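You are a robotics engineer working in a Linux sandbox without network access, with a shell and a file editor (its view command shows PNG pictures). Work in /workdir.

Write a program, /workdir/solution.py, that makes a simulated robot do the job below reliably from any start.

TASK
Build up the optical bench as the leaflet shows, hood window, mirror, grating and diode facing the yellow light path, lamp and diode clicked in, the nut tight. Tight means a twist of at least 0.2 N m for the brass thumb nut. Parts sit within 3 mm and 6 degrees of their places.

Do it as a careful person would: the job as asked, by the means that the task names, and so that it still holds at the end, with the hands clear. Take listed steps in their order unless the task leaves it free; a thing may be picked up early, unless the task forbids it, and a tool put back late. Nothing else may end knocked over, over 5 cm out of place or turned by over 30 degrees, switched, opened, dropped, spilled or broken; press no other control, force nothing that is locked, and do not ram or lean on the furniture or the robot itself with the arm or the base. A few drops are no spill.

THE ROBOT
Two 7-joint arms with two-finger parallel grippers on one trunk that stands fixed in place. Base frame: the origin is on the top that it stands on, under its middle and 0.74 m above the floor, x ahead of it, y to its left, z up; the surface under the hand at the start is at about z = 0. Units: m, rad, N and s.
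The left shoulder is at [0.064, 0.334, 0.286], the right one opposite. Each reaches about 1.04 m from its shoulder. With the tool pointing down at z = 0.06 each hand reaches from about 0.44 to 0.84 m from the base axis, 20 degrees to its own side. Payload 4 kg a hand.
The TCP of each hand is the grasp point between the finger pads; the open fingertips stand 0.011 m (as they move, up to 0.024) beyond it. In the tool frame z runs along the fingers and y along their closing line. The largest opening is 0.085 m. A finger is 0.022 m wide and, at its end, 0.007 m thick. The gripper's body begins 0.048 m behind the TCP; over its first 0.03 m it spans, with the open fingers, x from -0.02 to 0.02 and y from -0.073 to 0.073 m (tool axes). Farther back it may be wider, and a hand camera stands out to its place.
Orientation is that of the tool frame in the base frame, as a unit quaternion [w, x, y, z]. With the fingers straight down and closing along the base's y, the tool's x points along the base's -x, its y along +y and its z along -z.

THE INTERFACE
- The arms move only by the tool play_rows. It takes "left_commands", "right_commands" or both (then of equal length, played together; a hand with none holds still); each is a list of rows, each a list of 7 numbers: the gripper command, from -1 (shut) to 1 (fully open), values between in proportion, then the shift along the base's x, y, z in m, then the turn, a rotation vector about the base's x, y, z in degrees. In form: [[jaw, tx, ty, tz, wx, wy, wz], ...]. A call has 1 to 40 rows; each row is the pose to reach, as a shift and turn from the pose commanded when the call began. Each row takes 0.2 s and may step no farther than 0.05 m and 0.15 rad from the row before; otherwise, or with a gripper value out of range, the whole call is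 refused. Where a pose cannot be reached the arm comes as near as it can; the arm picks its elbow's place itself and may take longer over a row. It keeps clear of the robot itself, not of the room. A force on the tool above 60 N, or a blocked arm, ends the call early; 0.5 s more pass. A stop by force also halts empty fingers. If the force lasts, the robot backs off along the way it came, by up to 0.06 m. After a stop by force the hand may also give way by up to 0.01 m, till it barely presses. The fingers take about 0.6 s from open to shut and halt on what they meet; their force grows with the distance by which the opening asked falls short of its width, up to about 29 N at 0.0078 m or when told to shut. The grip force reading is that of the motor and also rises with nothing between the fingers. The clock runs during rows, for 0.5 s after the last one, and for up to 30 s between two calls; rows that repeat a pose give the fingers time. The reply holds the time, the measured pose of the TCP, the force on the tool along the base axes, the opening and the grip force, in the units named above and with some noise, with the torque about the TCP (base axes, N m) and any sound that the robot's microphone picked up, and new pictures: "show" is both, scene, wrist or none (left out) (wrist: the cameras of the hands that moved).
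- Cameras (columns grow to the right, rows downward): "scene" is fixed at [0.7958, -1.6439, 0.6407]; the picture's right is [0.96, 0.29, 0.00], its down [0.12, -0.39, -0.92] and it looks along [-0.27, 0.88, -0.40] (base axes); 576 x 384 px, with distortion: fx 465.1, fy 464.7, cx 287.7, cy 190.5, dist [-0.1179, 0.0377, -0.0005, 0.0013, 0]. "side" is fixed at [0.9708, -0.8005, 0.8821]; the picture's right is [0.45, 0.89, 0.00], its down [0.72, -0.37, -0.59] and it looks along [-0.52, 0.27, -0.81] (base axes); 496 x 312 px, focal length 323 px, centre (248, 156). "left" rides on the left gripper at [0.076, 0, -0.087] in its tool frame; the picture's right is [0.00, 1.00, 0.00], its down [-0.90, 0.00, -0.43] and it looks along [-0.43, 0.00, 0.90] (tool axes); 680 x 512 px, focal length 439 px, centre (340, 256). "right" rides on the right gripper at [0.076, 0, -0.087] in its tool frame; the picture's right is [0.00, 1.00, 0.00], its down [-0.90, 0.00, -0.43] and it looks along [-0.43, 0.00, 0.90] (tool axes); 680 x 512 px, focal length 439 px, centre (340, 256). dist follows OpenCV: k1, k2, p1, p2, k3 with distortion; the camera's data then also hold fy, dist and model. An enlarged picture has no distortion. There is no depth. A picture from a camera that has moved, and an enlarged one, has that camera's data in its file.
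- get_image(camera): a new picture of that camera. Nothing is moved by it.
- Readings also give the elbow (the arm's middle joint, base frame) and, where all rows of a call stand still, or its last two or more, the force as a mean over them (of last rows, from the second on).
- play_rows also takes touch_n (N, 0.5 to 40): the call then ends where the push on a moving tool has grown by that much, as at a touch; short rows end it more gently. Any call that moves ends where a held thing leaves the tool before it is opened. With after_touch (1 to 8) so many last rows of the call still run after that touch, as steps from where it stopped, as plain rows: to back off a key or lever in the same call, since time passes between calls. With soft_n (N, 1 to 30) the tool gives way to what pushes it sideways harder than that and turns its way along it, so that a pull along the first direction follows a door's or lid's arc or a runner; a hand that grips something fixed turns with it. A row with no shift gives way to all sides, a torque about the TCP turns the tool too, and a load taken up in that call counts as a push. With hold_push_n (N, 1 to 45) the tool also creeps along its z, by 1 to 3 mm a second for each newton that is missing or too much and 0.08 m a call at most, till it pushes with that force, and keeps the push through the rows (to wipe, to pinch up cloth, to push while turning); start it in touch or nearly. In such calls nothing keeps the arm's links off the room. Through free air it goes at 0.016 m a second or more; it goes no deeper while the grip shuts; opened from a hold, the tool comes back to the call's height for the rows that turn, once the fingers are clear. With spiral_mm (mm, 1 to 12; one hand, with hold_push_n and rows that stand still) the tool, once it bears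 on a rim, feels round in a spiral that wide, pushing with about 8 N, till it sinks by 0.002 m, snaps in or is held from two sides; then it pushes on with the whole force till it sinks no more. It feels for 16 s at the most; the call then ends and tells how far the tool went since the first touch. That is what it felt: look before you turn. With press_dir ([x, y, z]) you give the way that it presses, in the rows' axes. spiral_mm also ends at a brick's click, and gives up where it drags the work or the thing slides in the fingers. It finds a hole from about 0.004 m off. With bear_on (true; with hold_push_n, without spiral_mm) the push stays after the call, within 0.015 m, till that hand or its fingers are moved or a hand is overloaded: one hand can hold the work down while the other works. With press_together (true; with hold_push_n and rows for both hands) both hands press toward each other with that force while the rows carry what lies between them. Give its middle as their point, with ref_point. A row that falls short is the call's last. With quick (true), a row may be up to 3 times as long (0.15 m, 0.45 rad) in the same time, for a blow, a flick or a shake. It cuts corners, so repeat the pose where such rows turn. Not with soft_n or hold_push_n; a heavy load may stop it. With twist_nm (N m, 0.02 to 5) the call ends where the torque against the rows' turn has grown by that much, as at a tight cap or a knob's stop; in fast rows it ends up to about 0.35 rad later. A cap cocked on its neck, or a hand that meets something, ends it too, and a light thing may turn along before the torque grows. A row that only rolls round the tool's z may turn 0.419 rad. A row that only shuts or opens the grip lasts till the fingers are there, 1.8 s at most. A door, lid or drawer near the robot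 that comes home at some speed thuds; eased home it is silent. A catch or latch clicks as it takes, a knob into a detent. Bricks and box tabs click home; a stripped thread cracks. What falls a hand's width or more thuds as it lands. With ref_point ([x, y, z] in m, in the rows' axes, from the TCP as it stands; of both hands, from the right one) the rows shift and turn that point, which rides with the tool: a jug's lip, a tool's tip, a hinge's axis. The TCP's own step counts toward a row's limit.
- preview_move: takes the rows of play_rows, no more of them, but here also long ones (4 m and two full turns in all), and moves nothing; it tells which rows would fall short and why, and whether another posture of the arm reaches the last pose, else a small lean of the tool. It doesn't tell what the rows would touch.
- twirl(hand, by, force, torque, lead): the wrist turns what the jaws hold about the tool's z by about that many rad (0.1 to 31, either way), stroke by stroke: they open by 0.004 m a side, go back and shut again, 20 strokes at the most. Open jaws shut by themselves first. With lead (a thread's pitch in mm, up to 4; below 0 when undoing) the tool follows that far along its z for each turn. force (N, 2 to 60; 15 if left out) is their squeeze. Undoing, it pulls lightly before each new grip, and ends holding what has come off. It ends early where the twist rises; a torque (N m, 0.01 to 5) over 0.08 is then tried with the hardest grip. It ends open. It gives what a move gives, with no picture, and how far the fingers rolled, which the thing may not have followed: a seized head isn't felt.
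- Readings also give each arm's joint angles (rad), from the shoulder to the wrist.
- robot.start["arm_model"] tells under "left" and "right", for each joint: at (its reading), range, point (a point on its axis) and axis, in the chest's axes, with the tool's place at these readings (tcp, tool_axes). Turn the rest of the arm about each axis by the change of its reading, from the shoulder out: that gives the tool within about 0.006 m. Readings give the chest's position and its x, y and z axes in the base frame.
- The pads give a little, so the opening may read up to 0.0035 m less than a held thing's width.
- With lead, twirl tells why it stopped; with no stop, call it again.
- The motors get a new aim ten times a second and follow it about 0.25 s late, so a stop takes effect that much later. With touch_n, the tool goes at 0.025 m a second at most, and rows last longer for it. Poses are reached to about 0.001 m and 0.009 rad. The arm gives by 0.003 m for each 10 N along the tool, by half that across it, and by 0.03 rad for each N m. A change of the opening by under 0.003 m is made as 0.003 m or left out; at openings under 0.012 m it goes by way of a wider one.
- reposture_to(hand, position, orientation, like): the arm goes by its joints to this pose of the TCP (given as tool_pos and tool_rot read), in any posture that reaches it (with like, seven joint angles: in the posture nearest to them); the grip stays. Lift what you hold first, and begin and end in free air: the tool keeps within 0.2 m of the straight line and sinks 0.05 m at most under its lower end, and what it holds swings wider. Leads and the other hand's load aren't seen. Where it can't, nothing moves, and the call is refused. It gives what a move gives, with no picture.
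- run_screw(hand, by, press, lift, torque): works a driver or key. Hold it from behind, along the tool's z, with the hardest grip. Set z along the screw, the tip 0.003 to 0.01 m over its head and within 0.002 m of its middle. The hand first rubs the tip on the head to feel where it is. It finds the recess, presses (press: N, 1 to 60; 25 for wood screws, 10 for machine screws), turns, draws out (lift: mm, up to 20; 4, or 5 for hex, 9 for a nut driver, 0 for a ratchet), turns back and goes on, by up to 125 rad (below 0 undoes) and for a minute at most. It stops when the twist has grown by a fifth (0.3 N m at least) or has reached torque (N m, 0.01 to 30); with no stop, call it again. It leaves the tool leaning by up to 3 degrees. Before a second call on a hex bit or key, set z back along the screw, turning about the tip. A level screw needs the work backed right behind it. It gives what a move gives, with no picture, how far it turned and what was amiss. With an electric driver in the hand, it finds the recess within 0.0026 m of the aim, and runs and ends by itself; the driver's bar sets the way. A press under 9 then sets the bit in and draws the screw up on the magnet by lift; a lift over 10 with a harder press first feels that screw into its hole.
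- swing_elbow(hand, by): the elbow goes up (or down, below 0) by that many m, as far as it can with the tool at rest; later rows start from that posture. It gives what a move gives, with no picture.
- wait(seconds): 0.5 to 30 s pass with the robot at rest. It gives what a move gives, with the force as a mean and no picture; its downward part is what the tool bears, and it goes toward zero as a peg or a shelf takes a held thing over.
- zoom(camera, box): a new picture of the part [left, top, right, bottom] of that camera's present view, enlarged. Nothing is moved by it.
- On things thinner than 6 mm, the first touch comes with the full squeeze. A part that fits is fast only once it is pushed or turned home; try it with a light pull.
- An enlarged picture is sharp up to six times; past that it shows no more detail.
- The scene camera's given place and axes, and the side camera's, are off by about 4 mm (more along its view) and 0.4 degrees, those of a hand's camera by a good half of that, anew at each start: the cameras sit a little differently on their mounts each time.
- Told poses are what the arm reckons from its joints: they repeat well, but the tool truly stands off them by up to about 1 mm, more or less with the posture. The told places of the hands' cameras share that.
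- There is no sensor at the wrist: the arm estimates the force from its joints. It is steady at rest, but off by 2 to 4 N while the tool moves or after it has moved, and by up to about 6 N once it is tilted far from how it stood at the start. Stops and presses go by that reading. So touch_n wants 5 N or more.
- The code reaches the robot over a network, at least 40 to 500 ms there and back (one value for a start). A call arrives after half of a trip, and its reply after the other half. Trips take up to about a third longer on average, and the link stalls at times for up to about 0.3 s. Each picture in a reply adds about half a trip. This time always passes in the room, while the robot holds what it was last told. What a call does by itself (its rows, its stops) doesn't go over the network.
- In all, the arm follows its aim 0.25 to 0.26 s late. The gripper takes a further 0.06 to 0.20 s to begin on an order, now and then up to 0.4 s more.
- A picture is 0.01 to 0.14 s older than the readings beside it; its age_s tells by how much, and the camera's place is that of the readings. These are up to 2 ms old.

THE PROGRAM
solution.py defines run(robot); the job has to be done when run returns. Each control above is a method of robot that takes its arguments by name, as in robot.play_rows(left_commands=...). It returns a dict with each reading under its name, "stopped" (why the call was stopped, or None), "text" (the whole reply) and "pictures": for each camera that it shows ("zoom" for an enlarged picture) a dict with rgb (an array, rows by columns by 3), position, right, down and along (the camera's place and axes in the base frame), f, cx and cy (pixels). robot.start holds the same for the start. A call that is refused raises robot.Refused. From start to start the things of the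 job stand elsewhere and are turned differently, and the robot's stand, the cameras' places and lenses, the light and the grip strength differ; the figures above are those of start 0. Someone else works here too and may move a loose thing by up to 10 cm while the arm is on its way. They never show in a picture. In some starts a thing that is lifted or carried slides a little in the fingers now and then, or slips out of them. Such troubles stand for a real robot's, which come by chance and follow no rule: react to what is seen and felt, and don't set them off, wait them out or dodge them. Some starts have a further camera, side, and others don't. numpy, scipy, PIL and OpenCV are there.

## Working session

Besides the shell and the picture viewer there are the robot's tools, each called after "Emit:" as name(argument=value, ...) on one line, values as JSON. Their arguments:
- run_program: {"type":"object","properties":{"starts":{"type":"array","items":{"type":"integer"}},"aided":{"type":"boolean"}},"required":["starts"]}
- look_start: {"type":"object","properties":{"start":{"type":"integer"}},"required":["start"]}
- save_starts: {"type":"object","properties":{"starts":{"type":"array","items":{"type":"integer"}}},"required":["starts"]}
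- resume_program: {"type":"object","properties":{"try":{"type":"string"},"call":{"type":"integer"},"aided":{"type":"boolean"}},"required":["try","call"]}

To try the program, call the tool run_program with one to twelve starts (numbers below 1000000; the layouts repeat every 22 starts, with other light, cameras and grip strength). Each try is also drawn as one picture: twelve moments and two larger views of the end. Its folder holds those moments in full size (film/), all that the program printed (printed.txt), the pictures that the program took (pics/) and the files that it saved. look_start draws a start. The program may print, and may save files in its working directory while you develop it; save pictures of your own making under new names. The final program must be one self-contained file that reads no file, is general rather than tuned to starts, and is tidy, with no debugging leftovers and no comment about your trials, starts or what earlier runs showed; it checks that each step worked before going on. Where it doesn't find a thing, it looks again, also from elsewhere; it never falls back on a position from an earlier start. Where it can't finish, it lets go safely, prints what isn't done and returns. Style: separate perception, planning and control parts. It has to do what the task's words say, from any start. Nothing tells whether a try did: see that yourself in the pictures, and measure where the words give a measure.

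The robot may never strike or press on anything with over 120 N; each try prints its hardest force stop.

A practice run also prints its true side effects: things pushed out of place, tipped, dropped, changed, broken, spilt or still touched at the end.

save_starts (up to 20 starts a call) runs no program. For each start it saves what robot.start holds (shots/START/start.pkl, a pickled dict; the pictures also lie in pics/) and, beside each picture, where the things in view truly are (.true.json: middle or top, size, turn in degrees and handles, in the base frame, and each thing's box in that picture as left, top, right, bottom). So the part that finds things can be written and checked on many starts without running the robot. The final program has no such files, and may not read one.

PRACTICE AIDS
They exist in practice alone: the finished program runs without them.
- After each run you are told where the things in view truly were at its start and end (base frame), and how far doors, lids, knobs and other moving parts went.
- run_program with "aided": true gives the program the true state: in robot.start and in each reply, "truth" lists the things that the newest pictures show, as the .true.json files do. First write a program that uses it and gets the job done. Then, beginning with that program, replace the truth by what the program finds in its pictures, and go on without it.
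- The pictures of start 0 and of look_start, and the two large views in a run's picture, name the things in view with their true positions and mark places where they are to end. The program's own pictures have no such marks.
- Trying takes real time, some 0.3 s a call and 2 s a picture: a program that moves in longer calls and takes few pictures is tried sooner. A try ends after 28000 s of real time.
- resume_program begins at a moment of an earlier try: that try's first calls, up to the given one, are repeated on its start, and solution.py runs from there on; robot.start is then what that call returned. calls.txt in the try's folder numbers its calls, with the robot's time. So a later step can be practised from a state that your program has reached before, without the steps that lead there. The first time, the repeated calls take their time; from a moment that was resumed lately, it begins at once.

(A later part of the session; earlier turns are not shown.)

```bash
cd /workdir && cp -r dev/src dev/src_018 2>/dev/null; wc -l dev/src/*.py && cat dev/build.py && cat dev/src/00_head.py dev/src/60_job.py
```

```text
   127 dev/src/00_head.py
   213 dev/src/10_shape.py
   192 dev/src/20_things.py
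    45 dev/src/22_parts.py
   292 dev/src/30_view.py
    70 dev/src/32_bench.py
   184 dev/src/34_search.py
    69 dev/src/36_space.py
   201 dev/src/38_scene.py
   102 dev/src/40_limb.py
   140 dev/src/42_grasp.py
   349 dev/src/44_plan.py
   103 dev/src/50_arm.py
   504 dev/src/60_job.py
  2591 total
import glob,sys
src=''.join(open(f).read() for f in sorted(glob.glob('/workdir/dev/src/*.py')))
extra=''.join('\n\n'+open(f).read() for f in sys.argv[1:])
open('/workdir/solution.py','w').write(src+extra)
"""Builds up the optical bench as its leaflet shows.

The file has five parts: geometry helpers, the shapes of the things, perception
(pictures to poses and an obstacle map), planning (postures, views, grasps and
regrasps) and control (arm motions and the steps of the job).  Lengths are in
metres, except in the shape tables, which are in millimetres.  A pose is a 4 x 4
matrix; most functions also take stacks of them.
"""
import collections
import contextlib
import functools
import itertools
import re

import cv2
import numpy as np
from scipy import ndimage, sparse
from scipy.sparse.csgraph import dijkstra
from scipy.spatial import ConvexHull
from scipy.spatial.transform import Rotation

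MM = 1e-3
X, Y, Z = np.eye(3)


# ======================================================================================
# Geometry
# ======================================================================================

def unit(v):
    v = np.asarray(v, float)
    return v / np.maximum(np.linalg.norm(v, axis=-1, keepdims=True), 1e-12)


def dot(a, b):
    return np.einsum("...i,...i->...", a, b)


def cross(a, b):
    return np.stack([a[..., 1] * b[..., 2] - a[..., 2] * b[..., 1],
                     a[..., 2] * b[..., 0] - a[..., 0] * b[..., 2],
                     a[..., 0] * b[..., 1] - a[..., 1] * b[..., 0]], -1)


def about(axis, angle):
    """Rotation matrices about the coordinate axis 0, 1 or 2."""
    c, s = np.cos(angle), np.sin(angle)
    i, j = (axis + 1) % 3, (axis + 2) % 3
    R = np.zeros(np.shape(angle) + (3, 3))
    R[..., axis, axis] = 1
    R[..., i, i], R[..., j, j], R[..., i, j], R[..., j, i] = c, c, -s, s
    return R


def spin(vector):
    """Rotation matrices of rotation vectors."""
    vector = np.asarray(vector, float)
    return Rotation.from_rotvec(vector.reshape(-1, 3)).as_matrix().reshape(vector.shape + (3,))


def spin_of(R):
    """Rotation vectors of rotation matrices."""
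    return Rotation.from_matrix(R.reshape(-1, 3, 3)).as_rotvec().reshape(R.shape[:-1])


def pose(R=np.eye(3), t=(0, 0, 0)):
    R, t = np.asarray(R, float), np.asarray(t, float)
    T = np.zeros(np.broadcast_shapes(R.shape[:-2], t.shape[:-1]) + (4, 4))
    T[..., :3, :3], T[..., :3, 3], T[..., 3, 3] = R, t, 1
    return T


def rot(T):
    return T[..., :3, :3]


def pos(T):
    return T[..., :3, 3]


def transposed(R):
    return np.swapaxes(R, -1, -2)


def inverse(T):
    back = transposed(rot(T))
    return pose(back, -(back @ pos(T)[..., None])[..., 0])


def carry(T, points):
    """The points (n x 3) of a frame as they lie when that frame is at the poses T."""
    return points @ transposed(rot(T)) + pos(T)[..., None, :]


def shifted(T, shift):
    return pose(rot(T), pos(T) + shift)


def turned(T, vector, centre):
    """The poses T turned by rotation vectors about a point."""
    R = spin(vector)
    return pose(R @ rot(T), (R @ (pos(T) - centre)[..., None])[..., 0] + centre)


def angle_between(A, B):
    """The angle of the turn that takes the rotations A to the rotations B."""
    return np.arccos(np.clip((np.einsum("...ij,...ij->...", A, B) - 1) / 2, -1, 1))


def apart(A, B):
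    """How far poses lie apart, a turn counting by the sweep of a hand."""
    return np.linalg.norm(pos(A) - pos(B), axis=-1) + 0.1 * angle_between(rot(A), rot(B))


def blend(A, B, share):
    """Poses on the straight way from A to B."""
    share = np.asarray(share, float)[..., None]
    return pose(spin(share * spin_of(rot(B) @ rot(A).T)) @ rot(A), pos(A) + share * (pos(B) - pos(A)))


def heading(angle):
    return np.stack([np.cos(angle), np.sin(angle), np.zeros(np.shape(angle))], -1)


def grid(*axes):
    """All combinations of the given values, one in each row."""
    return np.stack(np.meshgrid(*axes, indexing="ij"), -1).reshape(-1, len(axes))


class Explorer:
    """Takes the working arm about the table and looks at things with its camera."""

    HIGH = 0.36
    SEARCH_ORDER = (LENS, MIRROR, GRATING, DIODE, SLIT, NUT, HOOD, CELL, LAMP)

    def __init__(self, robot):
        self.robot, self.arms = robot, [Arm(robot, side) for side in SIDES]
        self.arm = self.scene = self.planner = self.idle_balls = None
        self.held, self.grip, self.width = None, None, 0.0
        self.rng = np.random.default_rng(0)

    # ---- getting about

    def choose_arm(self, arm):
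        """Parks the other arm high up and lifts this one."""
        if arm is self.arm:
            return
        self.arm, (idle,) = arm, (other for other in self.arms if other is not arm)
        idle.rise(self.HIGH)
        way = (pos(idle.T) - idle.limb.shoulder) * idle.limb.mirror
        with contextlib.suppress(Trouble):
            idle.reposture(np.array([np.arctan2(way[1], way[0]), -0.1, 0, 1.05, 0, 1.75, np.clip(idle.q[6], -2.8, 2.8)]))
        (links, girths), (centres, radii) = idle.limb.balls(idle.q), hand_balls(idle.T, Hand.WIDEST)
        self.idle_balls = np.vstack([links, centres[radii > 0.015]]), np.append(girths, radii[radii > 0.015])
        arm.rise(self.HIGH)

    def start_scene(self, centre):
        self.scene = Scene(centre)
        self.planner = Planner(self.scene, self.arm.limb, self.idle_balls)

    def open_to(self, opening):
        """Sets the empty fingers, higher up if they have no room here."""
        arm, change = self.arm, abs(opening - self.arm.asked)
        if self.held or change < MM:
            return
        if self.planner.hand_gaps(arm.T, opening) < 4 * MM:
            arm.rise(min(arm.T[2, 3] + 0.05, self.HIGH))
        if change < 3.5 * MM:
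            arm.grip(opening + 7 * MM)
        arm.grip(opening)

    def follow_route(self, goal, then=(), opening=Hand.WIDEST):
        """Takes the tool to a pose from which it can go on to further ones; tells whether there is a clear way."""
        arm = self.arm
        last = self.planner.arrival(arm.q, goal, then)
        if last is None:
            return False
        self.open_to(opening)
        stops = self.planner.route(arm.q, last, max(arm.opening, arm.asked), self.held and (self.held, self.grip))
        for q in stops or ():
            arm.reposture(q, 0.012 if q is stops[-1] else 0.05)
        return stops is not None

    def go(self, goal, then=(), opening=Hand.WIDEST):
        """Follows a route, from higher up if none leads on from here."""
        for height in (0, 0.15, 0.3):
            self.arm.rise(height)
            if self.follow_route(goal, then, opening):
                return
        raise Trouble("there is no clear way for the arm")

    # ---- looking

    @property
    def load(self):
        """The pose of the held part."""
        return self.arm.T @ inverse(self.grip)

    def look_at(self, part, radius=None):
        return self.arm.look(self.scene.middle(part), radius or part.shape.reach + 0.012)

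    def look_round(self, centre, span, count, heights, facing=None):
        """Yields views of a round area from several sides."""
        lookout = Lookout(self.planner, self.arm.first_view, centre, span, heights, self.rng, facing)
        for _ in range(3 * count):
            T = lookout.next(self.arm.q) if count else None
            if T is None:
                return
            if self.follow_route(T):
                view, count = self.arm.look(centre, 1.2 * span), count - 1
                if self.held:
                    view.mask(self.held.shape, self.load)
                lookout.note(view)
                yield view

    def find_bench(self):
        """Chooses the arm on the bench's side; gives the bench's rough pose and a view of it from that hand."""
        fixed = {name: picture for name, picture in self.robot.start["pictures"].items() if name not in SIDES}
        views = [arm.first_view for arm in self.arms]
        for _ in range(3):
            hints = sorted(map(find_bench, views + list(map(fixed_view, fixed.values()))), key=lambda found: -found[0])
            for place in (pos(T) for share, T in hints if share > 0.08):
                self.choose_arm(self.arms[SIDES.index("left" if place[1] > 0 else "right")])
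                self.start_scene(place)
                for view in self.look_round(place, 0.2, 3, (0.335, 0.36)):
                    share, bench = find_bench(view)
                    if share > 0.3:
                        return bench, view
            fixed = {name: self.robot.get_image(camera=name)["pictures"][name] for name in fixed}
            views = [arm.look() for arm in self.arms]
        raise Trouble("the bench is nowhere to be seen")

    def overview(self, centre):
        return list(self.look_round(centre, 0.48, 10, (0.335, 0.345)))

    def survey(self):
        """Finds the bench, the camera's true place on the hand, and all that stands on the table."""
        bench, first = self.find_bench()
        self.arm.camera.balance(first, bench)
        self.start_scene(pos(bench))
        views = [first, *self.overview(pos(bench) + PLATE * MM * Z)]
        self.scene.bench = calibrate(self.arm.camera, views, bench, np.array([4, 4, 3, 3, 2, 2, 1, 1, 0.7, 0.5, 0.5, 0.4]) * MM)
        self.scene.renew(views, self.SEARCH_ORDER)

    def resurvey(self):
        """Finds everything anew after things have been moved."""
        views = self.overview(pos(self.scene.bench) + PLATE * MM * Z)
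        if not self.scene.find_bench_again(views):
            raise Trouble("the bench is nowhere to be seen")
        self.scene.renew(views, [part for part in self.SEARCH_ORDER if part is not self.held])

    def search(self, part):
        """Looks for a part ever more widely round where it last was."""
        scene, centre = self.scene, self.scene.lost.pop(part, None)
        for span, count, heights in ((0.13, 3, (0.16, 0.28)), (0.26, 5, (0.25, 0.35))) if centre is not None else ():
            views = list(self.look_round(centre, span, count, heights))
            if scene.has_changed(views):
                break
            scene.take_stock(views, [part], centre, span)
            if part in scene.poses:
                return
        self.resurvey()
        if part not in scene.poses:
            raise Trouble(f"the {part.name} is nowhere to be seen")

    def inspect(self, part, facing=None):
        """Looks closely at a part and its surroundings from several sides."""
        scene, centre = self.scene, self.scene.middle(part)
        views = list(self.look_round(centre, 0.07, 3, (0.12, 0.24), facing))
        if not views:
            return
        if scene.is_over_bench(centre):
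            scene.follow_bench(views)
        if not scene.follow(part, views, any_way=True):
            scene.lose(part, centre)
        scene.carve(views)
        if part not in scene.poses:
            raise Trouble(f"the {part.name} is not where it should be")


class Job(Explorer):
    """The steps of the job, each checked, and what to do where one fails."""

    ATTEMPTS = 20
    CLICKING = (LAMP, DIODE)

    def __init__(self, robot):
        super().__init__(robot)
        self.done, self.failures = set(), []
        self.attempts, self.pushes = collections.Counter(), collections.Counter()

    # ---- taking up and letting go

    def is_gripping(self):
        return not self.arm.has_dropped and -4.5 * MM < self.arm.opening - self.width < 2.5 * MM

    def check_held(self, radius=None):
        """Looks how the part sits between the fingers; gives the view."""
        part = self.held
        if not self.is_gripping():
            raise Trouble(f"the {part.name} has left the hand")
        view = self.arm.look(pos(self.load) if radius else carry(self.load, part.shape.middle[None])[0],
                             radius or part.shape.reach + 0.01)
        grip = self.scene.follow_held(part, self.arm.T, self.grip, view)
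        if grip is None:
            raise Trouble(f"the {part.name} is not in the hand as it should be")
        self.grip = grip
        view.mask(part.shape, self.load)
        return view

    def reach_for(self, part, onward):
        """Brings the open hand before a part and looks at it there; gives the way to grip it, or None if there is none."""
        arm, scene, is_seen, is_inspected = self.arm, self.scene, False, False
        for _ in range(6):
            pick = self.planner.choose_grasp(part, onward, arm.T, self.failures)
            if not is_inspected and (pick is None or pick.cost > onward.min() + 7):
                self.inspect(part)
                is_seen, is_inspected = False, True
                continue
            if pick is None:
                return None
            hover = drawn_back(pick.tool, HOVER)
            if is_seen and apart(arm.T, hover) < 0.03:
                self.open_to(pick.width + pick.spare)
                return pick
            try:
                self.go(hover, [pick.tool, shifted(pick.tool, LIFT * Z)], pick.width + pick.spare)
            except Trouble:
                self.failures.append(pick.tool)
                raise
            view = self.look_at(part)
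            is_seen = scene.follow(part, [view])
            if not is_seen:
                self.failures.append(pick.tool)
                scene.lose(part, scene.middle(part))
                raise Trouble(f"the {part.name} is not where it was")
            scene.carve([view])
        raise Trouble(f"no grip on the {part.name} bears a close look")

    def close_in(self, tool):
        """Takes the open fingers round a part, feeling their way; tells whether they got there."""
        arm = self.arm
        arm.move(drawn_back(tool, 0.8 * HOVER))
        if arm.move(drawn_back(tool, 0.02), 0.005, touch_n=10):
            arm.move(tool, 0.002, touch_n=8)
        return apart(arm.T, tool) < 4 * MM

    def take(self, part, pick):
        """Closes the fingers on a part."""
        self.failures.append(pick.tool)
        if self.close_in(pick.tool):
            self.arm.grip(0.0)
            self.width = max(self.arm.opening, 5.5 * MM) if pick.is_pinch else pick.width
            if self.is_gripping():
                self.held, self.grip = part, pick.grip
                del self.scene.poses[part]
                return
        self.let_go(pick.width + pick.spare)
        self.inspect(part)
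        raise Trouble(f"the fingers did not get hold of the {part.name}")

    def lift(self, is_pinched):
        """Lifts the gripped part; if it does not come along as it should, it is left where it was."""
        arm, part, start = self.arm, self.held, self.arm.T
        for _ in range(3):
            if arm.move(shifted(start, LIFT * Z), 0.008) or not self.is_gripping():
                break
        try:
            if not is_pinched:
                self.check_held()
        except Trouble:
            if self.is_gripping():
                arm.move(start, 0.003, touch_n=6)
                self.let_go(self.width + SPARE)
                self.scene.lose(part, pos(start))
            raise

    def let_go(self, opening):
        """Opens the fingers and draws them back."""
        if self.held:
            self.scene.poses[self.held], self.held = self.load, None
        self.arm.grip(opening)
        self.arm.move(drawn_back(self.arm.T, HOVER), 0.01)

    def set_down(self, place):
        """Stands the held part on the table at a pose."""
        arm, part = self.arm, self.held
        goal = place @ self.grip
        self.go(shifted(goal, 0.025 * Z), [goal, drawn_back(goal, HOVER)])
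        self.check_held()
        goal = place @ self.grip
        arm.move(shifted(goal, 0.012 * Z))
        arm.move(shifted(goal, -0.5 * MM * Z), 1.5 * MM, touch_n=6)
        self.let_go(self.width + SPARE)
        if part in self.scene.unsure:
            self.scene.unsure.discard(part)
            self.inspect(part, place[:3, 0])

    def free_hand(self, onward=None):
        """Lets go safely of what the hand holds in a poor grip or after a trouble."""
        arm, part = self.arm, self.held
        if part is None:
            return
        if self.is_gripping():
            spot = self.planner.drop_off(part, self.grip, self.width, arm.T, onward)
            with contextlib.suppress(Trouble):
                if spot is not None:
                    self.go(shifted(spot, 0.035 * Z), [spot, drawn_back(spot, HOVER)])
        if self.is_gripping():
            arm.move(shifted(arm.T, -lowest(part.shape, self.load) * Z), 0.003, touch_n=6)
            self.let_go(self.width + SPARE)
        self.held = None
        self.scene.lose(part, pos(self.load))

    # ---- seating

    def aim(self, seat):
        """Brings the held part just over its seat, going by close views; gives the tool's pose for the seat."""
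        arm, scene, part, is_surveyed = self.arm, self.scene, self.held, False
        for _ in range(4):
            goal = scene.bench @ seat @ self.grip
            if apart(arm.T, goal) > part.entry + 0.03:
                self.go(shifted(goal, (part.entry + 0.02) * Z), [goal, drawn_back(goal, HOVER)])
            if not scene.follow_bench([self.check_held(0.055)]) and not is_surveyed:
                self.resurvey()
                is_surveyed = True
                continue
            goal = scene.bench @ seat @ self.grip
            above = shifted(goal, (part.entry + 5 * MM) * Z)
            if apart(arm.T, above) < 3 * MM:
                break
            arm.move(above, 0.005, touch_n=10)
        return goal

    def insert(self, seat):
        """Lowers the held part into its seat, or as far as it goes freely."""
        arm, part = self.arm, self.held
        enough = 10 * MM if part is NUT else 4.5 * MM
        for attempt in range(4):
            goal = self.aim(seat)
            arm.move(shifted(goal, (part.entry + 3 * MM) * Z))
            arm.move(shifted(goal, (1.5 if part in self.CLICKING else -1) * MM * Z), 1.5 * MM, touch_n=8)
            if attempt and arm.T[2, 3] - goal[2, 3] > enough:
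                arm.play([arm.T] * 3, hold_push_n=8, spiral_mm=3, press_dir=[0, 0, -1])
                self.check_held()
                goal = self.scene.bench @ seat @ self.grip
            if arm.T[2, 3] - goal[2, 3] < enough and apart(arm.T, goal) < enough + 0.01:
                return
            arm.move(shifted(goal, (part.entry + 5 * MM) * Z), 0.005)
        raise Trouble(f"the {part.name} does not go into its seat")

    def click_in(self):
        """Presses the held part ever harder till it clicks."""
        self.pushes[self.held] += 1
        if self.arm.press(40):
            self.done.add(self.held)
            self.scene.fast.add(self.held)

    def is_placed(self, part):
        """Whether a part sits as it should when it is first let go; only its fingers can set the hood's turn."""
        if part in (*self.CLICKING, NUT):
            return self.scene.is_started(part)
        return self.scene.is_seated(part, 2.8 if part is HOOD and self.attempts[HOOD] < 6 else 4.5)

    def confirm(self, part):
        """Looks whether a part that has been let go is in its seat."""
        scene, view = self.scene, self.look_at(part, 0.05)
        scene.follow_bench([view])
        if part in scene.fast:
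            scene.poses[part] = scene.bench @ part.seat
        elif part is HOOD:
            self.inspect(part, scene.bench[:3, 0])
        elif not (scene.follow(part, [view]) and self.is_placed(part)):
            self.inspect(part)
        if not self.is_placed(part):
            raise Trouble(f"the {part.name} does not sit right")
        if part not in (*self.CLICKING, NUT) or self.pushes[part] > 3 and scene.is_seated(part):
            self.done.add(part)

    def move_part(self, part, aside=False):
        """Takes a part up and puts it in its seat, or down again in a way that leads there; tells whether it can be gripped."""
        scene, aside = self.scene, aside or part in self.scene.unsure
        onward, totals = self.planner.prospects(part, aside)
        pick = self.reach_for(part, onward)
        if pick is None:
            return False
        self.take(part, pick)
        self.lift(pick.is_pinch)
        if pick.is_pinch:
            self.free_hand(onward)
            return True
        choice = self.planner.choose_place(part, self.grip, self.width, totals, self.arm.T, aside)
        if choice is None:
            raise Trouble(f"there is no place for the {part.name}")
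        place, is_seat = choice
        if not is_seat:
            self.set_down(place)
            return True
        self.insert(inverse(scene.bench) @ place)
        if part in self.CLICKING and is_firm(part, self.width):
            self.click_in()
        self.let_go(self.width + SPARE)
        self.confirm(part)
        return True

    def make_room(self, part):
        """Moves the nearest loose part away from one that can't be gripped."""
        scene = self.scene
        gaps = {other: np.linalg.norm(scene.middle(other) - scene.middle(part)) - other.shape.reach - part.shape.reach
                for other in scene.poses if other is not part and other not in self.done}
        if not any(self.move_part(other, aside=True) for other in sorted(gaps, key=gaps.get) if gaps[other] < 0.05):
            raise Trouble(f"the {part.name} can't be gripped")

    def push_home(self, part):
        """Grips a part that stands loosely in its seat and presses it till it clicks."""
        grasps = grasps_of(part)
        pick = self.reach_for(part, 3 * tilt_of(grasps.T) ** 2 + 4 * ~is_firm(part, grasps.width))
        if pick is None:
            raise Trouble(f"the {part.name} can't be gripped in its seat")
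        self.take(part, pick)
        self.click_in()
        self.let_go(self.width + SPARE)
        self.confirm(part)

    # ---- the nut

    def twirl(self):
        """Turns the nut between the upright fingers; tells whether it has borne the tightening twist."""
        def resists(**options):
            return not self.arm.call("twirl", hand=self.arm.side, **options)

        return (any(resists(by=31, force=15, lead=NUT_LEAD) for _ in range(6))
                and any(resists(by=0.6, torque=torque) for torque in (0.35, 0.3, 0.27)))

    def wind(self, stroke):
        """Turns the nut in strokes of the leaning hand round the stud; tells whether it has borne the tightening twist."""
        arm, stops = self.arm, 0
        sweep, shares = angle_between(*rot(stroke[[0, -1]])), np.linspace(0, 1, 17)[:, None]
        rows = shifted(turned(stroke[0], -sweep * shares * Z, pos(self.scene.bench @ NUT.seat)), -0.5 * MM * shares * Z)
        for _ in range(int(80 / sweep)):
            arm.grip(0.0)
            stops = 0 if arm.play(rows[1:], twist_nm=0.25) else stops + 1
            arm.grip(NUT_WIDTH + SPARE)
            if stops == 3:
                return True
            arm.play([*rows[apart(rows, arm.T).argmin()::-1], rows[0]])
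        return False

    def tighten(self):
        """Runs the nut down its stud and tightens it."""
        arm, scene = self.arm, self.scene
        stroke = self.planner.round_nut(arm.T)
        if stroke is None:
            raise Trouble("the hand can't get round the nut")
        self.go(drawn_back(stroke[0], HOVER), stroke, NUT_WIDTH + SPARE)
        view, bench = self.look_at(NUT, 0.05), scene.bench
        scene.follow_bench([view])
        if NUT not in scene.fast and not (scene.follow(NUT, [view]) and scene.is_started(NUT)):
            self.inspect(NUT)
            raise Trouble("the nut is not on its stud")
        stroke = scene.bench @ inverse(bench) @ stroke
        if not self.close_in(stroke[0]):
            self.let_go(NUT_WIDTH + SPARE)
            raise Trouble("the fingers did not get round the nut")
        scene.fast.update((CELL, NUT))
        is_tight = self.wind(stroke) if len(stroke) > 1 else self.twirl()
        self.let_go(arm.opening)
        self.inspect(NUT)
        if not (is_tight and scene.is_seated(NUT)):
            raise Trouble("the nut is not tight yet")
        self.done.add(NUT)

    # ---- the whole job

    def audit(self):
        """Looks the bench over; parts that have left their seats count as not done."""
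        scene = self.scene
        views = list(self.look_round(pos(scene.bench) + 0.035 * Z, 0.11, 3, (0.16, 0.26)))
        if not (views and scene.follow_bench(views)):
            self.resurvey()
        for part in (part for part in PARTS if part in self.done - scene.fast):
            if part in scene.poses and not (views and scene.follow(part, views) and scene.is_seated(part)):
                with contextlib.suppress(Trouble):
                    self.inspect(part)
            if not scene.is_seated(part):
                self.done.discard(part)

    def advance(self, part):
        """Takes the next step toward having a part in its seat."""
        scene = self.scene
        if part not in scene.poses:
            fell_at = scene.lost.get(part)
            self.search(part)
            if any(place is not None and scene.is_over_bench(place, 0.03) for place in (fell_at, scene.middle(part))):
                self.audit()
        elif part is NUT and scene.is_started(part):
            self.tighten()
        elif part in self.CLICKING and scene.is_started(part):
            self.push_home(part)
        elif not self.move_part(part):
            self.make_room(part)
        if len(self.done) == len(PARTS):
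            self.audit()

    def attempt(self, step, *arguments):
        """Takes a step; after any trouble the hand is freed.  Tells whether the step went through."""
        try:
            step(*arguments)
            return True
        except Exception as trouble:
            print(f"Trying again: {trouble}.")
                self.free_hand()
            return False

    def run(self):
        missing, last = list(PARTS), None
        if any(self.attempt(self.survey) for _ in range(2)):
            while missing and self.attempts[missing[0]] < self.ATTEMPTS:
                if missing[0] is not last:
                    last, self.failures = missing[0], []
                self.attempts[last] += 1
                self.attempt(self.advance, last)
                missing = [part for part in PARTS if part not in self.done]
        if self.arm:
            self.attempt(self.arm.rise, self.HIGH)
        print("Not done: " + ", ".join(part.name for part in missing) if missing else "The bench is built up.")


def run(robot):
    Job(robot).run()
```

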